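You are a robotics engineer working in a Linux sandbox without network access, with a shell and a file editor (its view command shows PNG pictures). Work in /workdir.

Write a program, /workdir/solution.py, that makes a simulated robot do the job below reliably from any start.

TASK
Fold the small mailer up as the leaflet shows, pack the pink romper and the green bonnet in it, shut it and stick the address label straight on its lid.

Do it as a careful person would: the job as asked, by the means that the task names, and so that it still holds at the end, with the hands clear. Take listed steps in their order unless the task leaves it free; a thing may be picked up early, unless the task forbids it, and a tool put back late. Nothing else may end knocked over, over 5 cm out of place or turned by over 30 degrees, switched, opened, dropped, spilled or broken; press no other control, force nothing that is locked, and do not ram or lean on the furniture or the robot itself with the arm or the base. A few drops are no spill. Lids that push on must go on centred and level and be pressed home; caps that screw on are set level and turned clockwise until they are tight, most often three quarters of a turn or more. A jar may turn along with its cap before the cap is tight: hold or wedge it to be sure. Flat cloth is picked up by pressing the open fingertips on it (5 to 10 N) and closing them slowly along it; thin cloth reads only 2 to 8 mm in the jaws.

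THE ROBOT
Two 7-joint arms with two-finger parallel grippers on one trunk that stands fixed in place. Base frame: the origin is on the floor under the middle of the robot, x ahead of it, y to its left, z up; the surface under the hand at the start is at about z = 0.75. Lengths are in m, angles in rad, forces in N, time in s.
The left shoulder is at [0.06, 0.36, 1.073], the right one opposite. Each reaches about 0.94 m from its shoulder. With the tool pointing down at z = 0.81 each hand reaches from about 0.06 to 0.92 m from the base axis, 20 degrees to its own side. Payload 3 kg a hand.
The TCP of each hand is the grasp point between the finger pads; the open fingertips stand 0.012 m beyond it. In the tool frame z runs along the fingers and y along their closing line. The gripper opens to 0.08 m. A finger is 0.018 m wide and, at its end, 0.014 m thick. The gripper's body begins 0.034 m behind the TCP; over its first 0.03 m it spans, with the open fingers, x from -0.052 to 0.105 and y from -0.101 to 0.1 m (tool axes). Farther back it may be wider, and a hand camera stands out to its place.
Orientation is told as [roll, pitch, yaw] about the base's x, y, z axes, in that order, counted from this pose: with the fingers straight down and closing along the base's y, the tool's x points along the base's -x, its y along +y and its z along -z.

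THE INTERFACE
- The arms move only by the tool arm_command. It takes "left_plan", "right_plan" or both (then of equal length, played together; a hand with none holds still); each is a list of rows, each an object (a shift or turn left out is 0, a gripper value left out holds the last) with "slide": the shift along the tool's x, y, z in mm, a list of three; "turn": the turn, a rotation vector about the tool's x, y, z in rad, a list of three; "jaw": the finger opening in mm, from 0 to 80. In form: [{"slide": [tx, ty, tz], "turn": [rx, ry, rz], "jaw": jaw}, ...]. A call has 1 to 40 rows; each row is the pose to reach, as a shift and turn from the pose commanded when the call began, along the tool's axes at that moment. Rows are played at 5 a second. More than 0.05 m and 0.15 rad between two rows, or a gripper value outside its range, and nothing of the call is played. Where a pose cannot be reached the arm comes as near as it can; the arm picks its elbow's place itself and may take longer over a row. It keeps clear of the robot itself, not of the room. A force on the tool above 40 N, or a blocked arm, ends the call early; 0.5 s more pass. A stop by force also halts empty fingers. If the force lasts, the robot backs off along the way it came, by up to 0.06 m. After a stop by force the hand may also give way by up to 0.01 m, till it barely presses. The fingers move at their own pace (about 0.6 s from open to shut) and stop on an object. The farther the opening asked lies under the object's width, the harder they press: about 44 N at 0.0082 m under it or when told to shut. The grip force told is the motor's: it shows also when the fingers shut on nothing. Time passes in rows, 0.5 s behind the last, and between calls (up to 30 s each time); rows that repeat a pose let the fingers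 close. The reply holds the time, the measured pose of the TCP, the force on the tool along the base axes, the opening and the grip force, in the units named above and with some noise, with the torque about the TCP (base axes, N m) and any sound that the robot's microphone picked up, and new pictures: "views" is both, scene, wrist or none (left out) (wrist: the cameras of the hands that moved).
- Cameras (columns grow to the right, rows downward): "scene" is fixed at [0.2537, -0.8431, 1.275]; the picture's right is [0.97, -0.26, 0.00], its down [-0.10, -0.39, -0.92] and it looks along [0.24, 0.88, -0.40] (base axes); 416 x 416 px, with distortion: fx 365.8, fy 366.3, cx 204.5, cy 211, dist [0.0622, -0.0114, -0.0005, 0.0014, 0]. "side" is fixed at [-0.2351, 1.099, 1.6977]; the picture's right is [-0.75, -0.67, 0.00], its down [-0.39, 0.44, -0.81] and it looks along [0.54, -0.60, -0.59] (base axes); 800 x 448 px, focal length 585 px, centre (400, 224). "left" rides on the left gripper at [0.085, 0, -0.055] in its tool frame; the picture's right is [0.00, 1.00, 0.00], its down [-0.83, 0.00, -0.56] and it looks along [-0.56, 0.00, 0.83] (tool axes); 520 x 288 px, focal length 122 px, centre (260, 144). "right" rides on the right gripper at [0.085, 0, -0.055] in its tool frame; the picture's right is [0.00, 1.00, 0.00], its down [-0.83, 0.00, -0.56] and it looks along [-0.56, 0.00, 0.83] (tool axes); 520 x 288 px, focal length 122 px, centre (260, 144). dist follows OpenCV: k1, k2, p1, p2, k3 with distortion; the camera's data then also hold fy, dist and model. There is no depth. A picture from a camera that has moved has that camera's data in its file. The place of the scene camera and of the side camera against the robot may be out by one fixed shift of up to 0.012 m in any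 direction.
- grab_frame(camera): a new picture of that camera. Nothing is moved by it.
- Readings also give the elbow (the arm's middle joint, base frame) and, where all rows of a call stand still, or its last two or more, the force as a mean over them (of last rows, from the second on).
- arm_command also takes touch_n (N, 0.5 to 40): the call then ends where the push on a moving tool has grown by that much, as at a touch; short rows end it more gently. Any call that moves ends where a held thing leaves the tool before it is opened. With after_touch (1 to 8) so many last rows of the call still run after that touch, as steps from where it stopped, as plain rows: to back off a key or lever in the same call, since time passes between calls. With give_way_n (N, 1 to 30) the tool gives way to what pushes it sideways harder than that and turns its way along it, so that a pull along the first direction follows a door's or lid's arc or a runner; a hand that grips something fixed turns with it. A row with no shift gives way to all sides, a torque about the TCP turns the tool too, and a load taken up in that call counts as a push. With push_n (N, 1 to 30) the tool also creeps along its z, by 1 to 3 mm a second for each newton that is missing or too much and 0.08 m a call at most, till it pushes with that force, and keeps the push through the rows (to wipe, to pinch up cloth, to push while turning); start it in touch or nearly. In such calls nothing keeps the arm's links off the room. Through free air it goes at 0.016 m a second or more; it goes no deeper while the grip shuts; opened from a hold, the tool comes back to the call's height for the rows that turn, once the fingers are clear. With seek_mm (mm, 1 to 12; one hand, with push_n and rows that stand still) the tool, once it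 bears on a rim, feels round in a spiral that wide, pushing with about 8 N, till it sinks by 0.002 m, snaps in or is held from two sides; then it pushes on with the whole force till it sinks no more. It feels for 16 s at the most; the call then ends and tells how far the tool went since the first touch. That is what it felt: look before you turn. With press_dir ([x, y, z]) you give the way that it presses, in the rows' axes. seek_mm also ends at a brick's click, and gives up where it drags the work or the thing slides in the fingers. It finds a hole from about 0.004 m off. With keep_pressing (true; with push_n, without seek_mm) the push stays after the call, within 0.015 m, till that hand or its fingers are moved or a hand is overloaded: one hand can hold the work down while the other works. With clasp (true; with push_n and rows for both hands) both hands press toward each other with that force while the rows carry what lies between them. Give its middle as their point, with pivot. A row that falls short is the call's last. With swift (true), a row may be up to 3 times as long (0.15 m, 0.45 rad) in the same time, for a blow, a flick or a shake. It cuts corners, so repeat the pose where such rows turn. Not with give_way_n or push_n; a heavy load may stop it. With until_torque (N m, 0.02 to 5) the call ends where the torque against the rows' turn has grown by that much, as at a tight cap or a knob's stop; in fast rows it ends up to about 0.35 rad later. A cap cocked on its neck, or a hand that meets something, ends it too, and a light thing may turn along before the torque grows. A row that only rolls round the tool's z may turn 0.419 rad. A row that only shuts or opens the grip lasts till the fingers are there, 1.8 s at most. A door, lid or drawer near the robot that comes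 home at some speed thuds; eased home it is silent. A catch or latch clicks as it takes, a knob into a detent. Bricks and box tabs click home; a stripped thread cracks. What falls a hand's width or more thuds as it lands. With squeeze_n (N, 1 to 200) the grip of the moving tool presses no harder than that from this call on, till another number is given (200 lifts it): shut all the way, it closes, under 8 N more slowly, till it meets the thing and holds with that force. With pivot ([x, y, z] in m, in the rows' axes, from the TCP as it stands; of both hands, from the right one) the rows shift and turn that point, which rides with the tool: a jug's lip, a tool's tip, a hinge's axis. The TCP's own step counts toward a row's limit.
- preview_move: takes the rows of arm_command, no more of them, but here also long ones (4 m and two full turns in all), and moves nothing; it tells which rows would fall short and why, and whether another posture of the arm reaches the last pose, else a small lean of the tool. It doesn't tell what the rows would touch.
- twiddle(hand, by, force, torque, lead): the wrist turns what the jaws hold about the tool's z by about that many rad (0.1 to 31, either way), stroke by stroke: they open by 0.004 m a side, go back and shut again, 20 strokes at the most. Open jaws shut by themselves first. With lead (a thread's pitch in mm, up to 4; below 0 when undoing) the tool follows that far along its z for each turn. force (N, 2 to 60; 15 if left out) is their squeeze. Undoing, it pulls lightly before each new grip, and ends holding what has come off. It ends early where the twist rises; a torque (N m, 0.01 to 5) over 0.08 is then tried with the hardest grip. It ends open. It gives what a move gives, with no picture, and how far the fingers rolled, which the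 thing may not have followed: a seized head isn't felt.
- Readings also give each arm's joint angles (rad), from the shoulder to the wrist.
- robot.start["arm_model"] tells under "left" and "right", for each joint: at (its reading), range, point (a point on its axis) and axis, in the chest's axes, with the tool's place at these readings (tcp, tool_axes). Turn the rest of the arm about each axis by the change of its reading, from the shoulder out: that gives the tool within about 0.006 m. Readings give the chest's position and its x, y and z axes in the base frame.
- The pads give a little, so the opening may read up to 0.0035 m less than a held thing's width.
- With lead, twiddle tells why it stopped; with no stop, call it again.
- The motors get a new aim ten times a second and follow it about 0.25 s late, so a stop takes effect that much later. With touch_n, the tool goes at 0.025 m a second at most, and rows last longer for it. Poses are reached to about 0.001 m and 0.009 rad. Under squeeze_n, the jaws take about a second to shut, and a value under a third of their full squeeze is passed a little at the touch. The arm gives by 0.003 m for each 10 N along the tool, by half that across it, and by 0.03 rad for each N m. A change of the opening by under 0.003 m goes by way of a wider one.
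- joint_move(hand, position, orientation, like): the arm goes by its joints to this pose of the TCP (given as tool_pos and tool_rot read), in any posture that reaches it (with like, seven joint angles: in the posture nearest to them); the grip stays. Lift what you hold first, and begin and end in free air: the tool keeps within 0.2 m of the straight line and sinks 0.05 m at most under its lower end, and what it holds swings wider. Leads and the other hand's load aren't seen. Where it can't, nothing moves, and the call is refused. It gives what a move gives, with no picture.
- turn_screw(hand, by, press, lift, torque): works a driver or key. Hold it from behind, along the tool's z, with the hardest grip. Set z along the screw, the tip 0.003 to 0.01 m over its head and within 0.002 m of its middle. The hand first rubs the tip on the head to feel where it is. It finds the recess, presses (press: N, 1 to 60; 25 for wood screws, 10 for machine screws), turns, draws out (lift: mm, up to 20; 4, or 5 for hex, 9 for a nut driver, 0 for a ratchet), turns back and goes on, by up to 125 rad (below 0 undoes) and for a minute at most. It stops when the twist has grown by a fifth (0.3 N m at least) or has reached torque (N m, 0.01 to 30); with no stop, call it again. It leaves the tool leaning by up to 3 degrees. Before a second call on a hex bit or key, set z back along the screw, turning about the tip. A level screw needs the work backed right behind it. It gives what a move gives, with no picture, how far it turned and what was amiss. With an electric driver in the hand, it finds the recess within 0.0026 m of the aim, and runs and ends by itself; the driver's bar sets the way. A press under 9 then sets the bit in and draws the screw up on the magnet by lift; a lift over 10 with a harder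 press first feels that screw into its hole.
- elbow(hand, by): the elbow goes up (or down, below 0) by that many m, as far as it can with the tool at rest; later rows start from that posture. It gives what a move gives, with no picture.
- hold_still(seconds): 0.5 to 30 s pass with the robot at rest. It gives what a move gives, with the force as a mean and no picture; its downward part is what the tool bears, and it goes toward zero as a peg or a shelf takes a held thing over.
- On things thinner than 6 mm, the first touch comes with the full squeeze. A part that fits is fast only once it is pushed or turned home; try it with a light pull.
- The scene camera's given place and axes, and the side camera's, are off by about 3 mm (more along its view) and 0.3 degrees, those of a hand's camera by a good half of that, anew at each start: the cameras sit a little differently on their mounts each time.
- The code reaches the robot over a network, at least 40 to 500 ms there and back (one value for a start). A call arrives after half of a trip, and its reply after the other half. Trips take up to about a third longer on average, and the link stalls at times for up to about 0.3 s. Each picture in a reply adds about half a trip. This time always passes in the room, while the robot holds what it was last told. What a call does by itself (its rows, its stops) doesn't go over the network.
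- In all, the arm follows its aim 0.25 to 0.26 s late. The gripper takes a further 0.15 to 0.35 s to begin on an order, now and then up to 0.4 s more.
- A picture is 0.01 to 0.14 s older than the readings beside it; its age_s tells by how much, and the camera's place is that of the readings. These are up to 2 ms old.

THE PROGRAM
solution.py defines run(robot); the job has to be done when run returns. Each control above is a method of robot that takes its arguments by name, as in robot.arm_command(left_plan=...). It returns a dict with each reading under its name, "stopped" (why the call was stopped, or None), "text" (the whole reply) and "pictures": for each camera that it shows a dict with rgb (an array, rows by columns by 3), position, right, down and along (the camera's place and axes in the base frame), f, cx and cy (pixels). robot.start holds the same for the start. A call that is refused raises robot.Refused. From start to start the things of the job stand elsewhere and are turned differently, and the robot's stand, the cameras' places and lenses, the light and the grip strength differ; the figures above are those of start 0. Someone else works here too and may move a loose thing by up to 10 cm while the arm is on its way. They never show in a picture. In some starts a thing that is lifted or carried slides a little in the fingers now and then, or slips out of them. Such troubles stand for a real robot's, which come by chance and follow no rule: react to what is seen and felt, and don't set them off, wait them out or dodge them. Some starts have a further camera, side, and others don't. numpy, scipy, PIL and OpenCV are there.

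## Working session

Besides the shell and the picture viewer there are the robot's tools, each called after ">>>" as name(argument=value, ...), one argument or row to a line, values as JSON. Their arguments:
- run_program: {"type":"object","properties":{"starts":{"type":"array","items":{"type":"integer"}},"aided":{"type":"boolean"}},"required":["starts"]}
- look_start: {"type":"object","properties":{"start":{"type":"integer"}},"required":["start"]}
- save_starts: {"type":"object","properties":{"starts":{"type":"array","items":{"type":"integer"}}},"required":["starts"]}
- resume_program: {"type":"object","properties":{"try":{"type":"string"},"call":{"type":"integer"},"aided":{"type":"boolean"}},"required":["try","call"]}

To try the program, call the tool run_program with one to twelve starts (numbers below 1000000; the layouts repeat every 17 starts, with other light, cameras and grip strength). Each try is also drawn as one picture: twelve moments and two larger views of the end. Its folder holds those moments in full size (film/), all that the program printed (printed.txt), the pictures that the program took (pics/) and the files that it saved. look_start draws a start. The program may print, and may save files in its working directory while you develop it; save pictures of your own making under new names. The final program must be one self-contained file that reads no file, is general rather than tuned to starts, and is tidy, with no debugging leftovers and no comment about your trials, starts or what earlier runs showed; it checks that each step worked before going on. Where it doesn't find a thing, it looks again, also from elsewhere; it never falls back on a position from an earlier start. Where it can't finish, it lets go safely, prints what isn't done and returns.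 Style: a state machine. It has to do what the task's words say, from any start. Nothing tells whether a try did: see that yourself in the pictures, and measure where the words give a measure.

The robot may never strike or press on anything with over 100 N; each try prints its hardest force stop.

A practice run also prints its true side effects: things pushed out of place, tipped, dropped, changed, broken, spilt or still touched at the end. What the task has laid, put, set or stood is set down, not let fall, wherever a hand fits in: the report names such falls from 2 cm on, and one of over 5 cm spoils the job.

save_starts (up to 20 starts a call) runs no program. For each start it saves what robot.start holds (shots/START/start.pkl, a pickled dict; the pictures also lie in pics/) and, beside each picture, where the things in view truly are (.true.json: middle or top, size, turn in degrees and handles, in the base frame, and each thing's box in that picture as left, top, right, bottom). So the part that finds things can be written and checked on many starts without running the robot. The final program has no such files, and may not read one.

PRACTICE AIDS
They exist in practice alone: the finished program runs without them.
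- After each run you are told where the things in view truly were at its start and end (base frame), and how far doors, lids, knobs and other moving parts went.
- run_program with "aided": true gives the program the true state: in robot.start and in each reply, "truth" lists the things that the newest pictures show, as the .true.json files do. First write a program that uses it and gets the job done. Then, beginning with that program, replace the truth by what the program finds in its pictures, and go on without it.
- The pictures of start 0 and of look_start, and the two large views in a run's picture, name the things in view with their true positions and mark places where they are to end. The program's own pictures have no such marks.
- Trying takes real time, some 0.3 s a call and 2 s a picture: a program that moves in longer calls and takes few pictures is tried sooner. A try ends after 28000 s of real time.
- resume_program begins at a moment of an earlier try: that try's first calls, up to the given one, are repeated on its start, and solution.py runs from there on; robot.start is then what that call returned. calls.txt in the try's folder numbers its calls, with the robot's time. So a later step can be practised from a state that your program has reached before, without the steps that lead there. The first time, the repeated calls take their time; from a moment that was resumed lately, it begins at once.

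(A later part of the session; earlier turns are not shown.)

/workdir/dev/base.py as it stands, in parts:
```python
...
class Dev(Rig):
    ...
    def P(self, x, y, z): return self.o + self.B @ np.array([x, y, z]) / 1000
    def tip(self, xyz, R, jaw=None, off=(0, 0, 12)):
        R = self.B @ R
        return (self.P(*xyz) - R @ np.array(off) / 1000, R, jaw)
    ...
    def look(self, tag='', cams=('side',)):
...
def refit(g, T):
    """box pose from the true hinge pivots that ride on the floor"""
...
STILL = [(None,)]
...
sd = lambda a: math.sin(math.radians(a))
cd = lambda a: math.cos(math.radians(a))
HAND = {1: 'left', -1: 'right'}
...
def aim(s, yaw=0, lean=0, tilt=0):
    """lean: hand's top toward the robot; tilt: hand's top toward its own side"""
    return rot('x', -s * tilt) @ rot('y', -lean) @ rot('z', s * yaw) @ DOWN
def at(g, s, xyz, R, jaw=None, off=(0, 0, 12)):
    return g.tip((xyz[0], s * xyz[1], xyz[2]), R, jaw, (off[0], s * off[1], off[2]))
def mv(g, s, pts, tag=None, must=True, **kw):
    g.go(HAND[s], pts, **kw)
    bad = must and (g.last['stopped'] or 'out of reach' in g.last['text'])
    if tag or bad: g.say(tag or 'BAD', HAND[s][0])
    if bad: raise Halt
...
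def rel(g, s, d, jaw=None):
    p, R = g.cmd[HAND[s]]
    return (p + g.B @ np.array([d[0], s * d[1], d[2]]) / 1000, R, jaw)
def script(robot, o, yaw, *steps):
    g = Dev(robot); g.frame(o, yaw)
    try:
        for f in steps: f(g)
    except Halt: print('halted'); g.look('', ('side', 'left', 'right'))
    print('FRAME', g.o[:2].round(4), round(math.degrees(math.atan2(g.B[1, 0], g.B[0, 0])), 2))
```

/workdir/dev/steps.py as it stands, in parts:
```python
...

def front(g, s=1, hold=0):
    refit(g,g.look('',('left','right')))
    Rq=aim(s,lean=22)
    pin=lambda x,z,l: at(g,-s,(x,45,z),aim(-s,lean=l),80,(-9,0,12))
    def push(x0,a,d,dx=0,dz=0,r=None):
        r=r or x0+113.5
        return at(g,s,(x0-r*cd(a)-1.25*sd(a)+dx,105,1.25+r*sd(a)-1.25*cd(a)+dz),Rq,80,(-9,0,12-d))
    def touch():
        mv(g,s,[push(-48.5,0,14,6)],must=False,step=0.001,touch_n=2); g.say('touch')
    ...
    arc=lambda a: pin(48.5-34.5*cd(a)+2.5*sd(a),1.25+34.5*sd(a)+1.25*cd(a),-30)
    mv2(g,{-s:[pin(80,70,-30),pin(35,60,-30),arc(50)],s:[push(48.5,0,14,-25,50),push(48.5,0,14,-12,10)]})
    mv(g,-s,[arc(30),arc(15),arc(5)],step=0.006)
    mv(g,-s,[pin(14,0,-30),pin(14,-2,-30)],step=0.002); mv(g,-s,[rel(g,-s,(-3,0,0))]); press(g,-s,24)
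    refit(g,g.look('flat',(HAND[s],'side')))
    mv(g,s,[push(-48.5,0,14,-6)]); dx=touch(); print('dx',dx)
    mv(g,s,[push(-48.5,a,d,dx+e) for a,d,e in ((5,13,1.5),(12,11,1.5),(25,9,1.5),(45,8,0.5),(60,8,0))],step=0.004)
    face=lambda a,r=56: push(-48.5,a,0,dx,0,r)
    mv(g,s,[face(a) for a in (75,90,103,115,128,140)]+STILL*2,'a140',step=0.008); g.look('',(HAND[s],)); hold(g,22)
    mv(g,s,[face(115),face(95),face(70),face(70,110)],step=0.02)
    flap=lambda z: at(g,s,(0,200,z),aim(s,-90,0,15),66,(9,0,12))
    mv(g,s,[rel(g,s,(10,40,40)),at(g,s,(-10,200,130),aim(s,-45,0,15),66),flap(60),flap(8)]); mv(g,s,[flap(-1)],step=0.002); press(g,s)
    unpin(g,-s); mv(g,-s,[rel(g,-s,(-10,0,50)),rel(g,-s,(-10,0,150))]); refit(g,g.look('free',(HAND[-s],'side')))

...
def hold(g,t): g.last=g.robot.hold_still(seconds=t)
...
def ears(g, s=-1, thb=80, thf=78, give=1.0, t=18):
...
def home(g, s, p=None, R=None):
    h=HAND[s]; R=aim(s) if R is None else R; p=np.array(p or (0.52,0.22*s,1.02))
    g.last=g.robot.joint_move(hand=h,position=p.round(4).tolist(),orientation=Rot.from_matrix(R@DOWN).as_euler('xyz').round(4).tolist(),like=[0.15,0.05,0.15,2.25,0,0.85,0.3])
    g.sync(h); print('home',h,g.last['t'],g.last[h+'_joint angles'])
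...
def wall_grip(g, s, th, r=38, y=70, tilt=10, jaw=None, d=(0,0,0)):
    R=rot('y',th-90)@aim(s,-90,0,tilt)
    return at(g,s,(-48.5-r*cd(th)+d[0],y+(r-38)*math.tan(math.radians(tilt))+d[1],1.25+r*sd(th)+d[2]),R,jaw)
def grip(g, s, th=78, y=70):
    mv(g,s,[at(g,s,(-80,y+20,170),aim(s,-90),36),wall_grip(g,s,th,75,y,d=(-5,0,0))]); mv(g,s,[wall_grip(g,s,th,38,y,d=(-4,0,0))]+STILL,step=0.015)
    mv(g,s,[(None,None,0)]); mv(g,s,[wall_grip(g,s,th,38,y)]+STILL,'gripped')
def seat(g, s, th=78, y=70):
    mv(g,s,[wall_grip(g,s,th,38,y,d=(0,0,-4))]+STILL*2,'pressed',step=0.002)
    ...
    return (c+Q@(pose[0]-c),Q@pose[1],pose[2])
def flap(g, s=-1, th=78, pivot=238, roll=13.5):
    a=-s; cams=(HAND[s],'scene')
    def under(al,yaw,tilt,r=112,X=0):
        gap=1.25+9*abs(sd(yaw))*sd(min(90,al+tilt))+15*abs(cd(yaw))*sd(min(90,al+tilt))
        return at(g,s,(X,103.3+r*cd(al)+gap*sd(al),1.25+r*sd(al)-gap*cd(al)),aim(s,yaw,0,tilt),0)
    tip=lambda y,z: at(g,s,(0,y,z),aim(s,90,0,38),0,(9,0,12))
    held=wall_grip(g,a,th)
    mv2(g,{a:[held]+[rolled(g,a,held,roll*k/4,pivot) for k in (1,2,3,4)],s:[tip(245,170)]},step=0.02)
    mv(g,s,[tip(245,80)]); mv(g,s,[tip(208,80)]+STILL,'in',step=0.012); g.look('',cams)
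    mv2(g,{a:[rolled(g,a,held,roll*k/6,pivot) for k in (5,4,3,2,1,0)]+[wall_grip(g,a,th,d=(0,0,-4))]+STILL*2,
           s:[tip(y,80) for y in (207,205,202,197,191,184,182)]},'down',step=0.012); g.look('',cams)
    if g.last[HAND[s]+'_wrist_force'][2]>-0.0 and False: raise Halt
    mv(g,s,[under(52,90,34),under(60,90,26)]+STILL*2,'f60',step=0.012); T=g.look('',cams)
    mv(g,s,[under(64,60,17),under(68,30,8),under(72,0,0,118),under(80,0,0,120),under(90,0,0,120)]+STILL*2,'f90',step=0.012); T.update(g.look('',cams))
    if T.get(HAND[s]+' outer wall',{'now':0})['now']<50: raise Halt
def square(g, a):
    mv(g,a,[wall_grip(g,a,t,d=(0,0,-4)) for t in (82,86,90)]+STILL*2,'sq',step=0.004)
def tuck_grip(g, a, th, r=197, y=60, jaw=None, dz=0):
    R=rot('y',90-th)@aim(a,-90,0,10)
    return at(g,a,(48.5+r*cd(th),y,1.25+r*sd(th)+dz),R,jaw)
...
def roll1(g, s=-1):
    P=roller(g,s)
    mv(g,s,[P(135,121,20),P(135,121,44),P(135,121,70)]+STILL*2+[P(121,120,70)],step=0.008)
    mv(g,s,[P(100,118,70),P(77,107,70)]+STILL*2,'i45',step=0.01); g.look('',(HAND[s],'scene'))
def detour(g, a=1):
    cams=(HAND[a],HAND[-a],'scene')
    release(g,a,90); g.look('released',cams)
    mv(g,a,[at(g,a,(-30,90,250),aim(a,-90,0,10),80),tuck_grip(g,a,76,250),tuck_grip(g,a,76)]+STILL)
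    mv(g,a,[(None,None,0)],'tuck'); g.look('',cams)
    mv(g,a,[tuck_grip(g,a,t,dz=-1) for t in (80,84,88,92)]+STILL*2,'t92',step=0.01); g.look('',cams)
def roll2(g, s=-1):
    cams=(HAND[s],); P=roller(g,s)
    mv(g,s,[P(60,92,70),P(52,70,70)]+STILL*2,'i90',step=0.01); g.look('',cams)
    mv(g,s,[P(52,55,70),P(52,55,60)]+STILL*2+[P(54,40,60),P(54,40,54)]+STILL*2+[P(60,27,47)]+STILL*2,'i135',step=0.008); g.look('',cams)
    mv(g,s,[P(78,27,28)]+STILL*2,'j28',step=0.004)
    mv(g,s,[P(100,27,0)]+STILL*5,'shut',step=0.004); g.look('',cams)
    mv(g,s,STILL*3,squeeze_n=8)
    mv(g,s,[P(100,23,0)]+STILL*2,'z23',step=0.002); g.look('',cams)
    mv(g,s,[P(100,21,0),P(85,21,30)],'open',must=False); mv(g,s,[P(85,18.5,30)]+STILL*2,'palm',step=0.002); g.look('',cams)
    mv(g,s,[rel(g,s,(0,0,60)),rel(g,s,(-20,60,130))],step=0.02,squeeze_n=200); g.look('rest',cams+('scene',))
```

```bash
cd /workdir && python3 - <<'EOF'
s=open('/workdir/dev/steps.py').read()
s=s.replace("def front(g, s=1, hold=0):","def front(g, s=1):")
s=s.replace("""g.look('',(HAND[s],)); hold(g,22)
""","""g.look('',(HAND[s],)); front2(g,s,dx)
def front2(g, s=1, dx=0):
    Rq=aim(s,lean=22)
    face=lambda a,d=0,r=56: at(g,s,(-48.5-r*cd(a)-1.25*sd(a)+dx,105,1.25+r*sd(a)-1.25*cd(a)),Rq,80,(-9,0,12))
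    hold(g,22)
""").replace("face(70,110)","face(70,r=110)")
open('/workdir/dev/steps.py','w').write(s)
EOF
cat > dev/e13.py <<'EOF'
def run(robot):
    script(robot,(0.4323,-0.0473),-1.2,front2,back,g1,flap,lambda g: square(g,1),roll1,detour,roll2)
EOF
cat dev/base.py dev/steps.py dev/e13.py > solution.py; tail -2 runs/036_start9/calls.txt; python3 -m pyflakes solution.py 2>&1 | head
```

```text
33 55.2 s arm_command
34 55.5 s grab_frame
python3.13: No module named pyflakes
```

>>> resume_program(
  try="036_start9",
  call=34,
  aided=true,
)

```text
start 9: the program ran to its end; ended at 293 s after 106 calls; force stops 0; side effects: order box flap is still touched; picture: runs/037_start9/film.png
truly, at the start (base frame, m): small mailer middle [0.488, -0.049, 0.751], turned -91.0 degrees; pink romper middle [0.526, 0.274, 0.758], turned 7.0 degrees; small mailer inside top [0.492, -0.049, 0.753], turned -91.0 degrees; green bonnet middle [0.495, 0.393, 0.759], turned 9.0 degrees; address label middle [0.458, -0.452, 0.825], turned -81.0 degrees; small mailer left inner wall middle [0.492, 0.158, 0.751], turned to -0.0 degrees (shut 90.0, open 0.0); small mailer left wall top middle [0.491, 0.123, 0.751], turned to -0.0 degrees (shut 90.0, open 0.0); small mailer left outer wall middle [0.49, 0.087, 0.751], turned to -0.0 degrees (shut 90.0, open 0.0); small mailer left back ear middle [0.57, 0.071, 0.751], turned to 0.0 degrees (shut 90.0, open 0.0); small mailer right back ear middle [0.565, -0.171, 0.751], turned to 0.0 degrees (shut 90.0, open 0.0); small mailer right lid wing middle [0.646, -0.167, 0.751], turned to 0.0 degrees (shut 90.0, open 0.0); small mailer left front ear middle [0.411, 0.074, 0.751], turned to -0.0 degrees (shut 90.0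, open 0.0); small mailer right wall top middle [0.485, -0.221, 0.751], turned to -0.0 degrees (shut 90.0, open 0.0); small mailer right inner wall middle [0.484, -0.256, 0.751], turned to -0.0 degrees (shut 90.0, open 0.0); small mailer right outer wall middle [0.485, -0.185, 0.751], turned to -0.0 degrees (shut 90.0, open 0.0); small mailer left lid wing middle [0.65, 0.064, 0.751], turned to 0.0 degrees (shut 90.0, open 0.0)
truly, at the end (base frame, m): small mailer middle [0.552, -0.038, 0.752], turned -90.0 degrees; pink romper middle [0.526, 0.274, 0.758], turned 7.0 degrees; small mailer inside top [0.556, -0.038, 0.753], turned -90.0 degrees; green bonnet middle [0.495, 0.393, 0.759], turned 9.0 degrees; address label middle [0.458, -0.452, 0.825], turned -81.0 degrees; small mailer tuck flap middle [0.596, -0.037, 0.94], turned to -0.2 degrees (shut 90.0, open 0.0); small mailer right lid wing middle [0.599, -0.153, 0.864], turned to 0.3 degrees (shut 90.0, open 0.0); small mailer right inner wall middle [0.553, -0.15, 0.818], turned to 64.0 degrees (shut 90.0, open 0.0); small mailer right wall top middle [0.553, -0.181, 0.806], turned to 50.0 degrees (shut 90.0, open 0.0); small mailer lid middle [0.599, -0.037, 0.864], turned to 2.0 degrees (shut 90.0, open 0.0); small mailer left lid wing middle [0.598, 0.079, 0.863], turned to 0.1 degrees (shut 90.0, open 0.0); small mailer right front ear middle [0.521, -0.14, 0.786], turned to 83.8 degrees (shut 90.0, open 0.0); small mailer right outer wall middle [0.553, -0.161, 0.778], turned to 50.9 degrees (shut 90.0, open 0.0); small mailer right back ear middle [0.58, -0.139, 0.783], turned to 86.2 degrees (shut 90.0, open 0.0); small mailer back wall middle [0.601, -0.037, 0.785], turned to 90.3 degrees (shut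 90.0, open 0.0); small mailer left back ear middle [0.601, 0.084, 0.782], turned to -1.1 degrees (shut 90.0, open 0.0)
truly, parts that move: small mailer left inner wall turns from 90 (shut) to 0 (open) degrees: -0 at the start, -0 to 3.2 on the way, 3.2 at the end; small mailer left wall top turns from 90 (shut) to 0 (open) degrees: -0 at the start, -0.6 to 3.7 on the way, 1.2 at the end; small mailer left outer wall turns from 90 (shut) to 0 (open) degrees: -0 at the start, -0 to 2.7 on the way, 0.7 at the end; small mailer left back ear turns from 90 (shut) to 0 (open) degrees: 0 at the start, -2.7 to 0.1 on the way, -1.1 at the end; small mailer right back ear turns from 90 (shut) to 0 (open) degrees: 0 at the start, -1.2 to 138.9 on the way, 86.2 at the end; small mailer right lid wing turns from 90 (shut) to 0 (open) degrees: 0 at the start, 0 to 0.3 on the way, 0.3 at the end; small mailer left front ear turns from 90 (shut) to 0 (open) degrees: -0 at the start, -3.3 to -0 on the way, -0.7 at the end; small mailer right wall top turns from 90 (shut) to 0 (open) degrees: -0 at the start, -0.1 to 92.4 on the way, 50 at the end
nd t=234 l(-55.7 69.7 38.8) F(-0.3 2.0 7.9) w2.8 g39 r(-15.6 -200.9 132.6) F(0.3 -0.0 -0.2) w79.4 g0
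    [0.386, 0.478, 0.164, 2.349, -0.579, 0.059, -0.496] [0.571, 0.103, -0.4, 2.632, -0.572, 0.045, 0.92]
in t=240 r(-0.4 -215.5 75.2) F(0.0 0.2 -0.2) w0.0 g27
  LOOK  bw=74 fw=70 lbe=-1 lfe=-1 liw=3 low=3 lwt=4 rbe=82 rfe=84 row=2 rwt=1 box[-1.0, 4.0, 49.0] yaw0 tilt16
down t=244 l(-56.8 69.4 38.9) F(-3.3 2.0 11.5) w2.8 g39 r(-0.8 -190.2 74.7) F(0.2 -0.3 0.0) w0.0 g27
  LOOK  bw=74 fw=78 lbe=-1 lfe=-1 low=1 lwt=1 rbe=82 rfe=84 riw=6 row=40 rwt=7 box[-0.0, -1.0, 2.0] yaw0 tilt0
f60 t=246 r(-0.8 -168.6 93.3) F(0.4 -0.4 -0.1) w0.0 g27
  LOOK  bw=74 fw=78 lbe=-1 lfe=-1 low=1 lwt=1 rbe=82 rfe=84 riw=6 row=56 rwt=6 box[-0.0, -1.0, 2.0] yaw0 tilt0
f90 t=251 r(-1.7 -120.0 121.8) F(0.1 -0.3 -0.5) w0.0 g27
  LOOK  bw=72 fw=80 lbe=-1 lfe=-1 low=1 lwt=1 rbe=87 rfe=88 riw=5 row=85 rwt=6 box[-0.0, -1.0, 3.0] yaw0 tilt2
sq t=254 l(-48.6 69.1 40.0) F(-1.6 -1.0 11.1) w2.8 g39
i45 t=259 r(-13.2 -112.6 107.6) F(0.4 -1.1 0.8) w69.7 g0
  LOOK  bw=72 fw=90 lbe=-1 lfe=-1 low=1 lwt=1 rbe=90 rfe=90 riw=12 row=90 rwt=35 box[-0.0, -1.0, 2.0] yaw0 tilt0
  LOOK released bw=72 fw=86 lbe=-1 lfe=-1 rbe=90 rfe=90 riw=11 row=90 rwt=35 box[-0.0, 0.0, 1.0] yaw0 tilt0
tuck t=268 l(96.5 60.2 191.9) F(0.1 0.1 -0.6) w2.8 g39
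  LOOK  bw=76 fw=84 rbe=90 rfe=90 riw=9 row=90 rwt=33 box[-0.0, 5.0, 2.0] yaw0 tilt0
t92 t=272 l(40.8 59.5 197.8) F(1.0 -1.3 5.0) w2.8 g39
  LOOK  bw=91 fw=84 l=2 rbe=90 rfe=90 riw=10 row=90 rwt=34 box[-1.0, 4.0, 1.0] yaw0 tilt0
i90 t=275 r(-13.1 -87.3 71.1) F(-0.2 -0.1 0.9) w69.8 g0
  LOOK  bw=90 fw=83 l=2 rbe=90 rfe=90 riw=10 row=90 rwt=78 box[-1.0, 4.0, 1.0] yaw0 tilt0
i135 t=279 r(-13.2 -83.6 27.3) F(-0.3 1.1 0.2) w46.9 g1
  LOOK  bw=91 fw=83 l=2 rbe=90 rfe=89 riw=50 row=90 rwt=92 box[-1.0, 4.0, 1.0] yaw0 tilt0
j28 t=281 r(-13.3 -92.1 27.5) F(0.5 1.9 -0.6) w28.5 g1
shut t=283 r(-12.3 -98.1 29.7) F(0.7 7.9 2.3) w8.8 g39
  LOOK  bw=91 fw=83 l=1 rbe=90 rfe=90 riw=112 row=90 rwt=68 box[-0.0, 2.0, 2.0] yaw1 tilt0
z23 t=286 r(-11.9 -98.2 28.7) F(-1.6 3.1 10.4) w9.3 g9
  LOOK  bw=91 fw=83 l=1 rbe=90 rfe=90 riw=110 row=90 rwt=70 box[-0.0, 2.0, 1.0] yaw1 tilt0
open t=288 r(-12.4 -99.7 23.3) F(-0.7 2.0 4.3) w30.5 g0
palm t=290 r(-12.2 -99.6 23.0) F(-1.9 2.9 8.1) w30.5 g0
  LOOK  bw=91 fw=83 l=1 rbe=89 rfe=89 riw=91 row=89 rwt=79 box[-0.0, 2.0, 1.0] yaw1 tilt0
  LOOK rest bw=90 lbe=-1 l=2 rbe=86 rfe=84 riw=64 row=51 rwt=50 box[-2.0, 2.0, 2.0] yaw0 tilt0
FRAME [ 0.5542 -0.0403] 0.04
```

```bash
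cd /workdir && sed -n 1,45p runs/037_start9/printed.txt | cut -c1-175; tail -32 runs/037_start9/calls.txt | tr '\n' ';'
```

```text
pin t=88 l(1.5 192.0 5.1) F(-2.3 2.9 21.5) w65.8 g0
unpin off [-4.2 -0.4 -9.4]
  LOOK free bw=29 fw=82 lfe=-1 rfe=-1 box[2.0, 0.0, 2.0] yaw-2 tilt0
  frame 0.4336 -0.0466 -1.6 n=6
d144 t=104 r(-99.5 -49.9 117.4) F(1.6 1.4 0.6) w0.0 g20
  LOOK  fw=82 lbe=-2 lfe=-1 l=11 rfe=-1 tf=3 box[-1.0, -0.0, 2.0] yaw-2 tilt0
  LOOK rest bw=79 fw=82 lbe=-1 lfe=-1 liw=1 l=1 tf=2 box[-1.0, -0.0, 1.0] yaw-2 tilt0
  frame 0.4330 -0.0468 -1.8 n=6
unpin off [-0.2 -0.2 -6.5]
home left 140.4 [0.183, -0.138, 0.108, 2.368, 0.021, 0.908, 0.279]
home right 142.1 [0.168, -0.134, 0.127, 2.365, 0.019, 0.909, 0.283]
  LOOK  lbe=-1 l=1 rbe=-1 rfe=-1 tf=2 box[0.0, -0.0, 1.0] yaw-2 tilt0
  frame 0.4330 -0.0468 -1.7 n=4
gripped t=151 l(-58.1 70.3 39.2) F(-3.1 1.5 9.0) w2.8 g39
pressed t=154 l(-57.2 70.2 39.3) F(-2.9 2.3 11.0) w2.8 g39
    [0.377, 0.476, 0.173, 2.353, -0.576, 0.063, -0.499] [0.168, -0.134, 0.127, 2.363, 0.017, 0.911, 0.284]
  LOOK  bw=76 fw=78 lbe=-1 lfe=-1 l=1 rfe=-1 box[-1.0, 0.0, 2.0] yaw0 tilt0
  frame 0.5542 -0.0403 0.0 n=6
f135 t=162 r(-26.3 -98.8 35.1) F(0.1 -0.2 0.9) w0.0 g19
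  LOOK  bw=76 fw=78 lbe=-1 lfe=-1 rbe=-1 rfe=141 box[2.0, 0.0, 2.0] yaw1 tilt0
b0 t=188 r(84.6 -143.9 32.8) F(0.7 -0.8 -0.6) w0.0 g20
    [0.386, 0.478, 0.166, 2.349, -0.579, 0.063, -0.496] [-0.305, 0.691, 0.466, 2.079, 1.698, 0.595, 0.065]
  LOOK  bw=76 fw=78 lbe=-1 lfe=-1 rbe=-1 rfe=84 box[1.0, -1.0, 2.0] yaw0 tilt0
b12 t=191 r(51.9 -142.0 38.3) F(0.6 -1.1 0.3) w0.0 g19
  LOOK  bw=89 fw=79 lbe=-1 lfe=-1 rbe=19 rfe=84 box[1.0, -2.0, 3.0] yaw0 tilt2
b88 t=194 r(31.5 -111.9 40.5) F(0.2 -0.9 0.9) w0.0 g20
  LOOK  bw=84 fw=79 lbe=-1 lfe=-1 rbe=88 rfe=84 box[1.0, -1.0, 3.0] yaw0 tilt2
  LOOK rest bw=79 fw=78 lbe=-1 lfe=-1 rbe=50 rfe=84 box[1.0, -1.0, 2.0] yaw0 tilt0
c0 t=208 r(32.4 -188.1 36.1) F(0.4 0.6 -0.3) w79.6 g0
    [0.386, 0.478, 0.164, 2.349, -0.579, 0.063, -0.496] [0.499, 0.497, -0.33, 2.403, -0.597, -0.127, 1.016]
  LOOK  bw=79 fw=78 lbe=-1 lfe=-1 rbe=50 rfe=84 box[1.0, -1.0, 2.0] yaw0 tilt0
c135 t=212 r(20.1 -130.0 33.3) F(-0.2 -1.4 0.8) w79.5 g0
  LOOK  bw=78 fw=77 lbe=-1 lfe=-1 rbe=139 rfe=84 box[2.0, -1.0, 1.0] yaw0 tilt0
  LOOK rest bw=74 fw=78 lbe=-1 lfe=-1 rbe=82 rfe=84 box[1.0, -1.0, 2.0] yaw0 tilt0
end t=234 l(-55.7 69.7 38.8) F(-0.3 2.0 7.9) w2.8 g39 r(-15.6 -200.9 132.6) F(0.3 -0.0 -0.2) w79.4 g0
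    [0.386, 0.478, 0.164, 2.349, -0.579, 0.059, -0.496] [0.571, 0.103, -0.4, 2.632, -0.572, 0.045, 0.92]
in t=240 r(-0.4 -215.5 75.2) F(0.0 0.2 -0.2) w0.0 g27
  LOOK  bw=74 fw=70 lbe=-1 lfe=-1 liw=3 low=3 lwt=4 rbe=82 rfe=84 row=2 rwt=1 box[-1.0, 4.0, 49.0] yaw0 tilt16
down t=244 l(-56.8 69.4 38.9) F(-3.3 2.0 11.5) w2.8 g39 r(-0.8 -190.2 74.7) F(0.2 -0.3 0.0) w0.0 g27
  LOOK  bw=74 fw=78 lbe=-1 lfe=-1 low=1 lwt=1 rbe=82 rfe=84 riw=6 row=40 rwt=7 box[-0.0, -1.0, 2.0] yaw0 tilt0
f60 t=246 r(-0.8 -168.6 93.3) F(0.4 -0.4 -0.1) w0.0 g27
  LOOK  bw=74 fw=78 lbe=-1 lfe=-1 low=1 lwt=1 rbe=82 rfe=84 riw=6 row=56 rwt=6 box[-0.0, -1.0, 2.0] yaw0 tilt0
f90 t=251 r(-1.7 -120.0 121.8) F(0.1 -0.3 -0.5) w0.0 g27
  LOOK  bw=72 fw=80 lbe=-1 lfe=-1 low=1 lwt=1 rbe=87 rfe=88 riw=5 row=85 rwt=6 box[-0.0, -1.0, 3.0] yaw0 tilt2
sq t=254 l(-48.6 69.1 40.0) F(-1.6 -1.0 11.1) w2.8 g39
109 259.3 s grab_frame;110 259.6 s grab_frame;111 261.2 s arm_command;112 263.0 s arm_command;113 263.2 s grab_frame;114 263.5 s grab_frame;115 263.8 s grab_frame;116 266.7 s arm_command;117 268.2 s arm_command;118 268.4 s grab_frame;119 268.7 s grab_frame;120 269.1 s grab_frame;121 271.9 s arm_command;122 272.1 s grab_frame;123 272.4 s grab_frame;124 272.8 s grab_frame;125 275.2 s arm_command;126 275.4 s grab_frame;127 279.1 s arm_command;128 279.3 s grab_frame;129 281.1 s arm_command;130 283.2 s arm_command;131 283.5 s grab_frame;132 284.9 s arm_command;133 286.4 s arm_command;134 286.7 s grab_frame;135 288.5 s arm_command;136 290.1 s arm_command;137 290.3 s grab_frame;138 292.7 s arm_command;139 293.0 s grab_frame;140 293.3 s grab_frame;
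```

```bash
cd /workdir
python3 - <<'EOF'
s=open('/workdir/dev/steps.py').read()
a=s.index("    mv(g,s,[P(100,23,0)]+STILL*2,'z23'"); b=s.index("    mv(g,s,[rel(g,s,(0,0,60)),rel(g,s,(-20,60,130))]")
s=s[:a]+"""    mv(g,s,[P(100,15,0)]+STILL*3,'z15',step=0.002); g.look('',cams)
    mv(g,s,[P(100,19,0),P(85,19,30)]+STILL*2,'open',must=False); g.look('',cams)
"""+s[b:]
open('/workdir/dev/steps.py','w').write(s)
EOF
cat > dev/e13.py <<'EOF'
def run(robot):
    script(robot,(0.5535,-0.0365),0,t,roll2,u)
def t(g):
    g.jaw['left']=0; g.jaw['right']=70
    mv(g,1,[tuck_grip(g,1,t,y=56,dz=-1) for t in (88,84,80)]+STILL*2,'t80',step=0.01); g.look('',('left','right'))
def u(g):
    mv(g,1,[(None,None,60)]); mv(g,1,[rel(g,1,(0,0,50)),rel(g,1,(-50,80,60))]); g.look('free',('left','right','scene'))
    hold(g,20); g.look('free',('left','right','scene'))
EOF
cat dev/base.py dev/steps.py dev/e13.py > solution.py
```

```text
(no output)
```

>>> resume_program(
  try="037_start9",
  call=124,
  aided=true,
)

```text
start 9: the program ran to its end; ended at 323 s after 27 calls; force stops 0; side effects: none; picture: runs/038_start9/film.png
truly, at the start (base frame, m): small mailer middle [0.488, -0.049, 0.751], turned -91.0 degrees; pink romper middle [0.526, 0.274, 0.758], turned 7.0 degrees; small mailer inside top [0.492, -0.049, 0.753], turned -91.0 degrees; green bonnet middle [0.495, 0.393, 0.759], turned 9.0 degrees; address label middle [0.458, -0.452, 0.825], turned -81.0 degrees; small mailer left inner wall middle [0.492, 0.158, 0.751], turned to -0.0 degrees (shut 90.0, open 0.0); small mailer left wall top middle [0.491, 0.123, 0.751], turned to -0.0 degrees (shut 90.0, open 0.0); small mailer left outer wall middle [0.49, 0.087, 0.751], turned to -0.0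 degrees (shut 90.0, open 0.0); small mailer left back ear middle [0.57, 0.071, 0.751], turned to 0.0 degrees (shut 90.0, open 0.0); small mailer right back ear middle [0.565, -0.171, 0.751], turned to 0.0 degrees (shut 90.0, open 0.0); small mailer right lid wing middle [0.646, -0.167, 0.751], turned to 0.0 degrees (shut 90.0, open 0.0); small mailer left front ear middle [0.411, 0.074, 0.751], turned to -0.0 degrees (shut 90.0, open 0.0); small mailer right wall top middle [0.485, -0.221, 0.751], turned to -0.0 degrees (shut 90.0, open 0.0); small mailer right inner wall middle [0.484, -0.256, 0.751], turned to -0.0 degrees (shut 90.0, open 0.0); small mailer right outer wall middle [0.485, -0.185, 0.751], turned to -0.0 degrees (shut 90.0, open 0.0); small mailer left lid wing middle [0.65, 0.064, 0.751], turned to 0.0 degrees (shut 90.0, open 0.0)
truly, at the end (base frame, m): small mailer middle [0.554, -0.036, 0.751], turned -90.0 degrees; pink romper middle [0.526, 0.274, 0.758], turned 7.0 degrees; small mailer inside top [0.558, -0.036, 0.753], turned -90.0 degrees; green bonnet middle [0.495, 0.393, 0.759], turned 9.0 degrees; address label middle [0.458, -0.452, 0.825], turned -81.0 degrees; small mailer right wall top middle [0.554, -0.136, 0.817], turned to 77.6 degrees (shut 90.0, open 0.0); small mailer right lid wing middle [0.621, -0.152, 0.861], turned to 0.3 degrees (shut 90.0, open 0.0); small mailer right front ear middle [0.522, -0.136, 0.785], turned to 89.3 degrees (shut 90.0, open 0.0); small mailer right outer wall middle [0.554, -0.139, 0.784], turned to 89.6 degrees (shut 90.0, open 0.0); small mailer right inner wall middle [0.554, -0.132, 0.786], turned to 101.6 degrees (shut 90.0, open 0.0); small mailer right back ear middle [0.587, -0.136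, 0.786], turned to 89.3 degrees (shut 90.0, open 0.0); small mailer left lid wing middle [0.622, 0.08, 0.861], turned to 0.1 degrees (shut 90.0, open 0.0); small mailer tuck flap middle [0.635, -0.036, 0.936], turned to -0.0 degrees (shut 90.0, open 0.0); small mailer lid middle [0.622, -0.036, 0.862], turned to -0.3 degrees (shut 90.0, open 0.0); small mailer front wall middle [0.501, -0.036, 0.783], turned to 82.2 degrees (shut 90.0, open 0.0); small mailer back wall middle [0.608, -0.036, 0.784], turned to 80.3 degrees (shut 90.0, open 0.0)
truly, parts that move: small mailer left inner wall turns from 90 (shut) to 0 (open) degrees: -0 at the start, -0 to 3.2 on the way, 3.2 at the end; small mailer left wall top turns from 90 (shut) to 0 (open) degrees: -0 at the start, -0.6 to 3.7 on the way, 1.2 at the end; small mailer left outer wall turns from 90 (shut) to 0 (open) degrees: -0 at the start, -0 to 2.7 on the way, 0.7 at the end; small mailer left back ear turns from 90 (shut) to 0 (open) degrees: 0 at the start, -2.7 to 0.1 on the way, -1.1 at the end; small mailer right back ear turns from 90 (shut) to 0 (open) degrees: 0 at the start, -1.2 to 138.9 on the way, 89.3 at the end; small mailer right lid wing turns from 90 (shut) to 0 (open) degrees: 0 at the start, 0 to 0.3 on the way, 0.3 at the end; small mailer left front ear turns from 90 (shut) to 0 (open) degrees: -0 at the start, -3.3 to -0 on the way, -0.7 at the end; small mailer right wall top turns from 90 (shut) to 0 (open) degrees: -0 at the start, -0.1 to 79.2 on the way, 77.6 at the end
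t80 t=275 l(82.9 56.3 194.8) F(0.7 0.5 4.8) w3.0 g38
  LOOK  bw=80 fw=83 rbe=90 rfe=90 riw=10 row=90 rwt=33 box[-0.0, 1.0, 1.0] yaw0 tilt0
i90 t=278 r(-11.0 -86.8 70.1) F(1.4 -1.5 1.2) w69.8 g0
  LOOK  bw=80 fw=83 rbe=90 rfe=90 riw=14 row=90 rwt=75 box[-0.0, 1.0, 1.0] yaw0 tilt0
i135 t=282 r(-12.5 -83.7 27.2) F(0.0 1.2 1.5) w46.8 g1
  LOOK  bw=80 fw=83 rbe=89 rfe=89 riw=63 row=90 rwt=77 box[-0.0, 1.0, 2.0] yaw0 tilt0
j28 t=284 r(-11.8 -91.2 27.0) F(-0.4 1.4 -0.2) w28.5 g0
shut t=286 r(-11.7 -99.6 27.2) F(0.1 0.4 2.3) w8.7 g39
  LOOK  bw=80 fw=82 rbe=90 rfe=90 riw=111 row=90 rwt=69 box[1.0, 1.0, 1.0] yaw0 tilt0
z15 t=290 r(-10.7 -99.4 23.2) F(-3.3 -2.2 18.1) w9.5 g10
  LOOK  bw=80 fw=82 rbe=89 rfe=89 riw=103 row=90 rwt=77 box[1.0, 1.0, 1.0] yaw0 tilt0
open t=293 r(-10.9 -99.4 23.1) F(-0.5 -0.9 7.0) w30.8 g0
  LOOK  bw=80 fw=82 rbe=90 rfe=89 riw=101 row=90 rwt=78 box[1.0, 1.0, 1.0] yaw0 tilt0
  LOOK rest bw=80 lbe=-1 rbe=89 rfe=89 riw=101 row=90 rwt=78 box[1.0, 1.0, 2.0] yaw0 tilt0
  LOOK free bw=80 fw=82 rbe=89 rfe=89 riw=102 row=90 rwt=78 box[1.0, 1.0, 1.0] yaw0 tilt0
  LOOK free bw=80 fw=82 rbe=89 rfe=89 riw=102 row=90 rwt=78 box[1.0, 1.0, 1.0] yaw0 tilt0
FRAME [ 0.5535 -0.0365] 0.0
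```

```bash
cd /workdir && python3 - <<'EOF'
s=open('/workdir/dev/steps.py').read()
s=s.replace("def flap(g, s=-1, th=78, pivot=238, roll=13.5):\n","def flap(g, s=-1, th=78, pivot=238, roll=13.5):\n    y0=(pivot+241)*cd(roll)-pivot-20\n")
s=s.replace("[tip(208,80)]+STILL","[tip(y0,80)]+STILL").replace("s:[tip(y,80) for y in (207,205,202,197,191,184,182)]","s:[tip(min(y,y0),80) for y in (207,205,202,197,191,184,182)]")
s+='''def untuck(g,a):
    mv(g,a,[(None,None,60)]); mv(g,a,[rel(g,a,(0,0,45)),rel(g,a,(-60,80,45))]); home(g,a); home(g,-a); refit(g,g.look('free',('left','right','scene')))
def side2(g,s=1):
    a=-s; grip(g,a,83); mv(g,a,[wall_grip(g,a,83)]); seat(g,a,83); refit(g,g.look('',(HAND[a],'scene')))
    ears(g,s,84,83,give=0.4); flap(g,s,83,104,20.5); square(g,a); roll1(g,s); detour(g,a); roll2(g,s); untuck(g,a)
'''
s=s.replace("for t in (82,86,90)]+STILL*2,'sq'","for t in (84,87,90)]+STILL*2,'sq'")
open('/workdir/dev/steps.py','w').write(s)
EOF
cat > dev/e13.py <<'EOF'
def run(robot):
    script(robot,(0.5535,-0.0365),0,t,roll2,lambda g: untuck(g,1),side2)
def t(g):
    g.jaw['left']=0; g.jaw['right']=70
EOF
cat dev/base.py dev/steps.py dev/e13.py > solution.py
```

```text
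(no output)
```

>>> resume_program(
  try="037_start9",
  call=124,
  aided=true,
)

```text
start 9: the program ran to its end; ended at 408 s after 70 calls; force stops 1, the hardest at 46 N; side effects: order box front is still touched; order box lid is still touched; order box left inner is still touched; picture: runs/039_start9/film.png
truly, at the start (base frame, m): small mailer middle [0.488, -0.049, 0.751], turned -91.0 degrees; pink romper middle [0.526, 0.274, 0.758], turned 7.0 degrees; small mailer inside top [0.492, -0.049, 0.753], turned -91.0 degrees; green bonnet middle [0.495, 0.393, 0.759], turned 9.0 degrees; address label middle [0.458, -0.452, 0.825], turned -81.0 degrees; small mailer left inner wall middle [0.492, 0.158, 0.751], turned to -0.0 degrees (shut 90.0, open 0.0); small mailer left wall top middle [0.491, 0.123, 0.751], turned to -0.0 degrees (shut 90.0, open 0.0); small mailer left outer wall middle [0.49, 0.087, 0.751], turned to -0.0 degrees (shut 90.0, open 0.0); small mailer left back ear middle [0.57, 0.071, 0.751], turned to 0.0 degrees (shut 90.0, open 0.0); small mailer right back ear middle [0.565, -0.171, 0.751], turned to 0.0 degrees (shut 90.0, open 0.0); small mailer right lid wing middle [0.646, -0.167, 0.751], turned to 0.0 degrees (shut 90.0, open 0.0); small mailer left front ear middle [0.411, 0.074, 0.751], turned to -0.0 degrees (shut 90.0, open 0.0); small mailer right wall top middle [0.485, -0.221, 0.751], turned to -0.0 degrees (shut 90.0, open 0.0); small mailer right inner wall middle [0.484, -0.256, 0.751], turned to -0.0 degrees (shut 90.0, open 0.0); small mailer right outer wall middle [0.485, -0.185, 0.751], turned to -0.0 degrees (shut 90.0, open 0.0); small mailer left lid wing middle [0.65,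 0.064, 0.751], turned to 0.0 degrees (shut 90.0, open 0.0)
truly, at the end (base frame, m): small mailer middle [0.543, -0.037, 0.763], turned -85.0 degrees; pink romper middle [0.526, 0.274, 0.758], turned 7.0 degrees; small mailer inside top [0.547, -0.037, 0.764], turned -85.0 degrees; green bonnet middle [0.495, 0.393, 0.759], turned 9.0 degrees; address label middle [0.458, -0.452, 0.825], turned -81.0 degrees; small mailer right front ear middle [0.519, -0.141, 0.786], turned to 89.4 degrees (shut 90.0, open 0.0); small mailer left inner wall middle [0.521, 0.102, 0.864], turned to 6.7 degrees (shut 90.0, open 0.0); small mailer left lid wing middle [0.565, 0.074, 0.884], turned to -1.3 degrees (shut 90.0, open 0.0); small mailer right inner wall middle [0.549, -0.135, 0.79], turned to 96.3 degrees (shut 90.0, open 0.0); small mailer right wall top middle [0.546, -0.141, 0.821], turned to 83.0 degrees (shut 90.0, open 0.0); small mailer right outer wall middle [0.55, -0.142, 0.789], turned to 89.6 degrees (shut 90.0, open 0.0); small mailer front wall middle [0.489, -0.043, 0.789], turned to 84.0 degrees (shut 90.0, open 0.0); small mailer right back ear middle [0.577, -0.136, 0.79], turned to 89.4 degrees (shut 90.0, open 0.0); small mailer left back ear middle [0.559, 0.064, 0.803], turned to 86.2 degrees (shut 90.0, open 0.0); small mailer left outer wall middle [0.53, 0.08, 0.798], turned to 60.3 degrees (shut 90.0, open 0.0); small mailer right lid wing middle [0.586, -0.156, 0.869], turned to -0.4 degrees (shut 90.0, open 0.0)
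truly, parts that move: small mailer left inner wall turns from 90 (shut) to 0 (open) degrees: -0 at the start, -0 to 6.7 on the way, 6.7 at the end; small mailer left wall top turns from 90 (shut) to 0 (open) degrees: -0 at the start, -0 to 7.5 on the way, 7.3 at the end; small mailer left outer wall turns from 90 (shut) to 0 (open) degrees: -0 at the start, -0 to 60.6 on the way, 60.3 at the end; small mailer left back ear turns from 90 (shut) to 0 (open) degrees: 0 at the start, -1.1 to 140.4 on the way, 86.2 at the end; small mailer right back ear turns from 90 (shut) to 0 (open) degrees: 0 at the start, 0 to 89.9 on the way, 89.4 at the end; small mailer right lid wing turns from 90 (shut) to 0 (open) degrees: 0 at the start, -0.4 to 0.3 on the way, -0.4 at the end; small mailer left front ear turns from 90 (shut) to 0 (open) degrees: -0 at the start, -0.7 to 142.4 on the way, 84.2 at the end; small mailer right wall top turns from 90 (shut) to 0 (open) degrees: -0 at the start, -0 to 92.2 on the way, 83 at the end
 1.0, 1.0] yaw0 tilt0
  frame 0.5550 -0.0358 0.0 n=2
gripped t=309 r(-53.7 -70.7 39.1) F(0.4 0.5 -0.9) w2.5 g39
pressed t=312 r(-53.0 -70.2 39.0) F(-1.3 1.8 9.9) w2.6 g39
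  LOOK  bw=91 fw=83 lbe=-1 lfe=-1 l=1 rfe=89 riw=95 row=90 rwt=84 tf=-1 box[-1.0, 1.0, 2.0] yaw0 tilt0
  frame 0.5543 -0.0354 0.5 n=4
f135 t=319 l(-23.0 98.6 34.3) F(0.6 0.3 1.0) w0.0 g29
  LOOK  bw=91 fw=83 lbe=-1 lfe=142 liw=1 lwt=1 rfe=89 riw=95 row=90 rwt=84 box[2.0, -1.0, 2.0] yaw0 tilt1
b0 t=345 l(82.3 141.9 35.9) F(0.6 -0.6 -0.3) w0.0 g29
    [-0.319, 0.787, 0.66, 2.009, 1.826, 0.407, -0.03] [0.3, 0.401, 0.209, 2.466, 0.14, 0.094, -1.243]
  LOOK  fw=83 lbe=-1 lfe=84 liw=1 lwt=1 rfe=89 riw=95 row=90 rwt=84 box[1.0, 0.0, 2.0] yaw0 tilt0
b12 t=347 l(56.8 142.2 37.2) F(1.2 -0.4 0.2) w0.0 g29
  LOOK  fw=83 lbe=12 liw=1 lwt=1 rbe=89 rfe=89 riw=95 row=90 rwt=84 box[-0.0, 0.0, 2.0] yaw1 tilt0
b88 t=351 l(30.3 110.5 37.9) F(-1.3 0.8 0.0) w0.0 g29
  LOOK  fw=83 lbe=87 lfe=84 lwt=1 rbe=89 rfe=89 riw=95 row=90 rwt=84 box[2.0, -1.0, 2.0] yaw0 tilt0
  LOOK rest bw=91 fw=83 lbe=50 liw=1 l=1 rfe=89 riw=95 row=90 rwt=84 box[1.0, 0.0, 2.0] yaw1 tilt0
c0 t=365 l(30.7 188.6 35.9) F(-0.6 0.1 -0.2) w80.3 g0
    [0.632, 0.525, -0.332, 2.311, -0.75, -0.037, 1.312] [0.302, 0.401, 0.209, 2.466, 0.14, 0.096, -1.241]
  LOOK  fw=83 lbe=50 lfe=84 liw=1 lwt=1 rfe=89 riw=95 row=90 rwt=84 box[1.0, 0.0, 2.0] yaw0 tilt0
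c135 t=369 l(14.3 129.6 31.5) F(-0.5 0.9 -0.8) w79.7 g0
  LOOK  fw=83 lbe=140 lfe=84 liw=1 lwt=1 rfe=89 riw=95 row=90 rwt=84 box[2.0, -1.0, 2.0] yaw0 tilt0
  LOOK rest bw=90 fw=82 lfe=84 liw=1 l=1 rfe=89 riw=95 row=90 rwt=84 box[1.0, -1.0, 2.0] yaw0 tilt0
in t=397 l(-0.7 206.0 74.5) F(-0.4 -0.3 0.2) w0.0 g30
  LOOK  bw=90 fw=83 lbe=83 liw=1 lwt=1 rfe=89 riw=95 row=90 rwt=84 box[-1.0, -7.0, 38.0] yaw1 tilt21
down t=400 l(-0.5 189.2 74.8) F(0.0 0.8 -0.6) w0.0 g31 r(-53.2 -70.2 39.2) F(-1.2 -0.3 10.6) w2.5 g39
  LOOK  fw=83 lbe=84 lfe=84 liw=7 low=40 lwt=7 rfe=89 riw=95 row=90 rwt=84 box[-0.0, 0.0, 2.0] yaw1 tilt0
f60 t=403 l(-1.2 168.1 93.3) F(-0.8 0.2 -0.1) w0.0 g30
  LOOK  fw=83 lbe=86 lfe=84 liw=6 low=55 lwt=6 rfe=89 riw=95 row=90 rwt=84 box[-0.0, 0.0, 2.0] yaw1 tilt1
f90 t=407 l(12.5 167.3 119.6) F(5.6 4.6 3.0) w0.0 g30 STOP row 14 (left hand): the force on the tool passed its limit at 46 N (the readings are from after the stop); the commande
halted
  LOOK  bw=89 fw=84 lbe=86 liw=7 llw=-1 low=60 lwt=7 rbe=89 rfe=89 riw=96 row=90 rwt=83 box[-11.0, -1.0, 13.0] yaw5 tilt7
FRAME [ 0.5543 -0.0354] 0.45
```

```bash
cd /workdir && sed -n 1,16p runs/039_start9/printed.txt | cut -c1-175; tail -12 runs/039_start9/calls.txt | tr '\n' ';'; grep -A22 "## f90" runs/039_start9/log.txt | cut -c1-200 | head -24; ls runs/039_start9/film | tail -3
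```

```text
i90 t=275 r(-11.8 -86.9 70.5) F(0.5 -0.3 0.8) w69.7 g0
  LOOK  bw=90 fw=83 l=2 rbe=90 rfe=90 riw=10 row=90 rwt=79 box[-0.0, 1.0, 1.0] yaw0 tilt0
i135 t=279 r(-12.2 -83.3 27.3) F(-0.2 0.3 0.1) w47.2 g0
  LOOK  bw=90 fw=83 l=2 rbe=90 rfe=90 riw=47 row=90 rwt=92 box[-0.0, 1.0, 1.0] yaw0 tilt0
j28 t=281 r(-12.1 -92.3 26.4) F(-0.9 1.5 0.7) w28.2 g1
shut t=283 r(-11.3 -99.5 28.3) F(-0.7 0.9 2.0) w8.6 g39
  LOOK  bw=91 fw=83 l=2 rbe=90 rfe=90 riw=111 row=90 rwt=69 tf=-1 box[2.0, 1.0, 1.0] yaw0 tilt0
z15 t=287 r(-11.0 -99.8 22.6) F(-2.3 -1.4 17.8) w9.4 g9 | heard: click
  LOOK  bw=91 fw=83 l=2 rbe=89 rfe=89 riw=97 row=90 rwt=83 tf=-1 box[2.0, 1.0, 1.0] yaw0 tilt0
open t=290 r(-11.0 -99.7 22.5) F(0.6 0.6 8.6) w30.3 g0
  LOOK  bw=91 fw=83 l=2 rbe=89 rfe=89 riw=96 row=90 rwt=84 tf=-1 box[2.0, 1.0, 1.0] yaw0 tilt0
  LOOK rest bw=91 lbe=-1 l=2 rbe=89 rfe=89 riw=95 row=90 rwt=84 tf=-1 box[2.0, 1.0, 1.0] yaw0 tilt0
home left 299.1 [0.161, -0.136, 0.133, 2.365, 0.019, 0.911, 0.278]
home right 300.7 [0.183, -0.14, 0.11, 2.368, 0.019, 0.909, 0.284]
  LOOK free lfe=-1 liw=1 lwt=1 l=2 rfe=89 riw=95 row=90 rwt=84 tf=-1 box[2.0, 1.0, 1.0] yaw0 tilt0
  frame 0.5550 -0.0358 0.0 n=2
183 397.4 s grab_frame;184 397.8 s grab_frame;185 400.5 s arm_command;186 400.8 s grab_frame;187 401.1 s grab_frame;188 403.1 s arm_command;189 403.3 s grab_frame;190 403.6 s grab_frame;191 407.1 s arm_command;192 407.4 s grab_frame;193 407.8 s grab_frame;194 408.1 s grab_frame;## f90
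t: 407.1
left_tool_pos: [0.5657, 0.1328, 0.8816]
left_tool_rot: [-0.066, 0.026, 0.1]
left_wrist_force: [5.6, 4.6, 3.0]
left_wrist_torque: [-0.25, 0.25, 0.45]
left_width: 0.0
left_finger_force: 30.1
left_joint angles: [0.428, 0.3, -0.017, 2.213, 0.131, 0.621, 0.407]
left_elbow: [0.2192, 0.2911, 1.3499]
right_tool_pos: [0.4924, -0.1157, 0.801]
right_tool_rot: [-0.185, -0.157, 1.661]
right_wrist_force: [-6.0, -4.1, 1.4]
right_wrist_torque: [0.06, -0.45, 0.45]
right_width: 0.0026
right_finger_force: 39.3
right_joint angles: [0.326, 0.384, 0.185, 2.525, 0.124, 0.007, -1.279]
right_elbow: [0.2387, -0.2837, 1.3331]
left joints allow a turn about the tool's z of: [4.712, -1.745]
chest position: [0.0001, -0.0003, 1.0731]
chest axes: [[1.0, -0.0001, 0.0], [0.0001, 1.0, 0.0004], [0.0, -0.0004, 1.0]]
stops so far: 1, the hardest at 46 N
stopped in row 14 (left hand): the force on the tool passed its limit at 46 N (the readings are from after the stop); the commanded pose is now the measured one
09_398s.png
10_404s.png
11_408s.png
```

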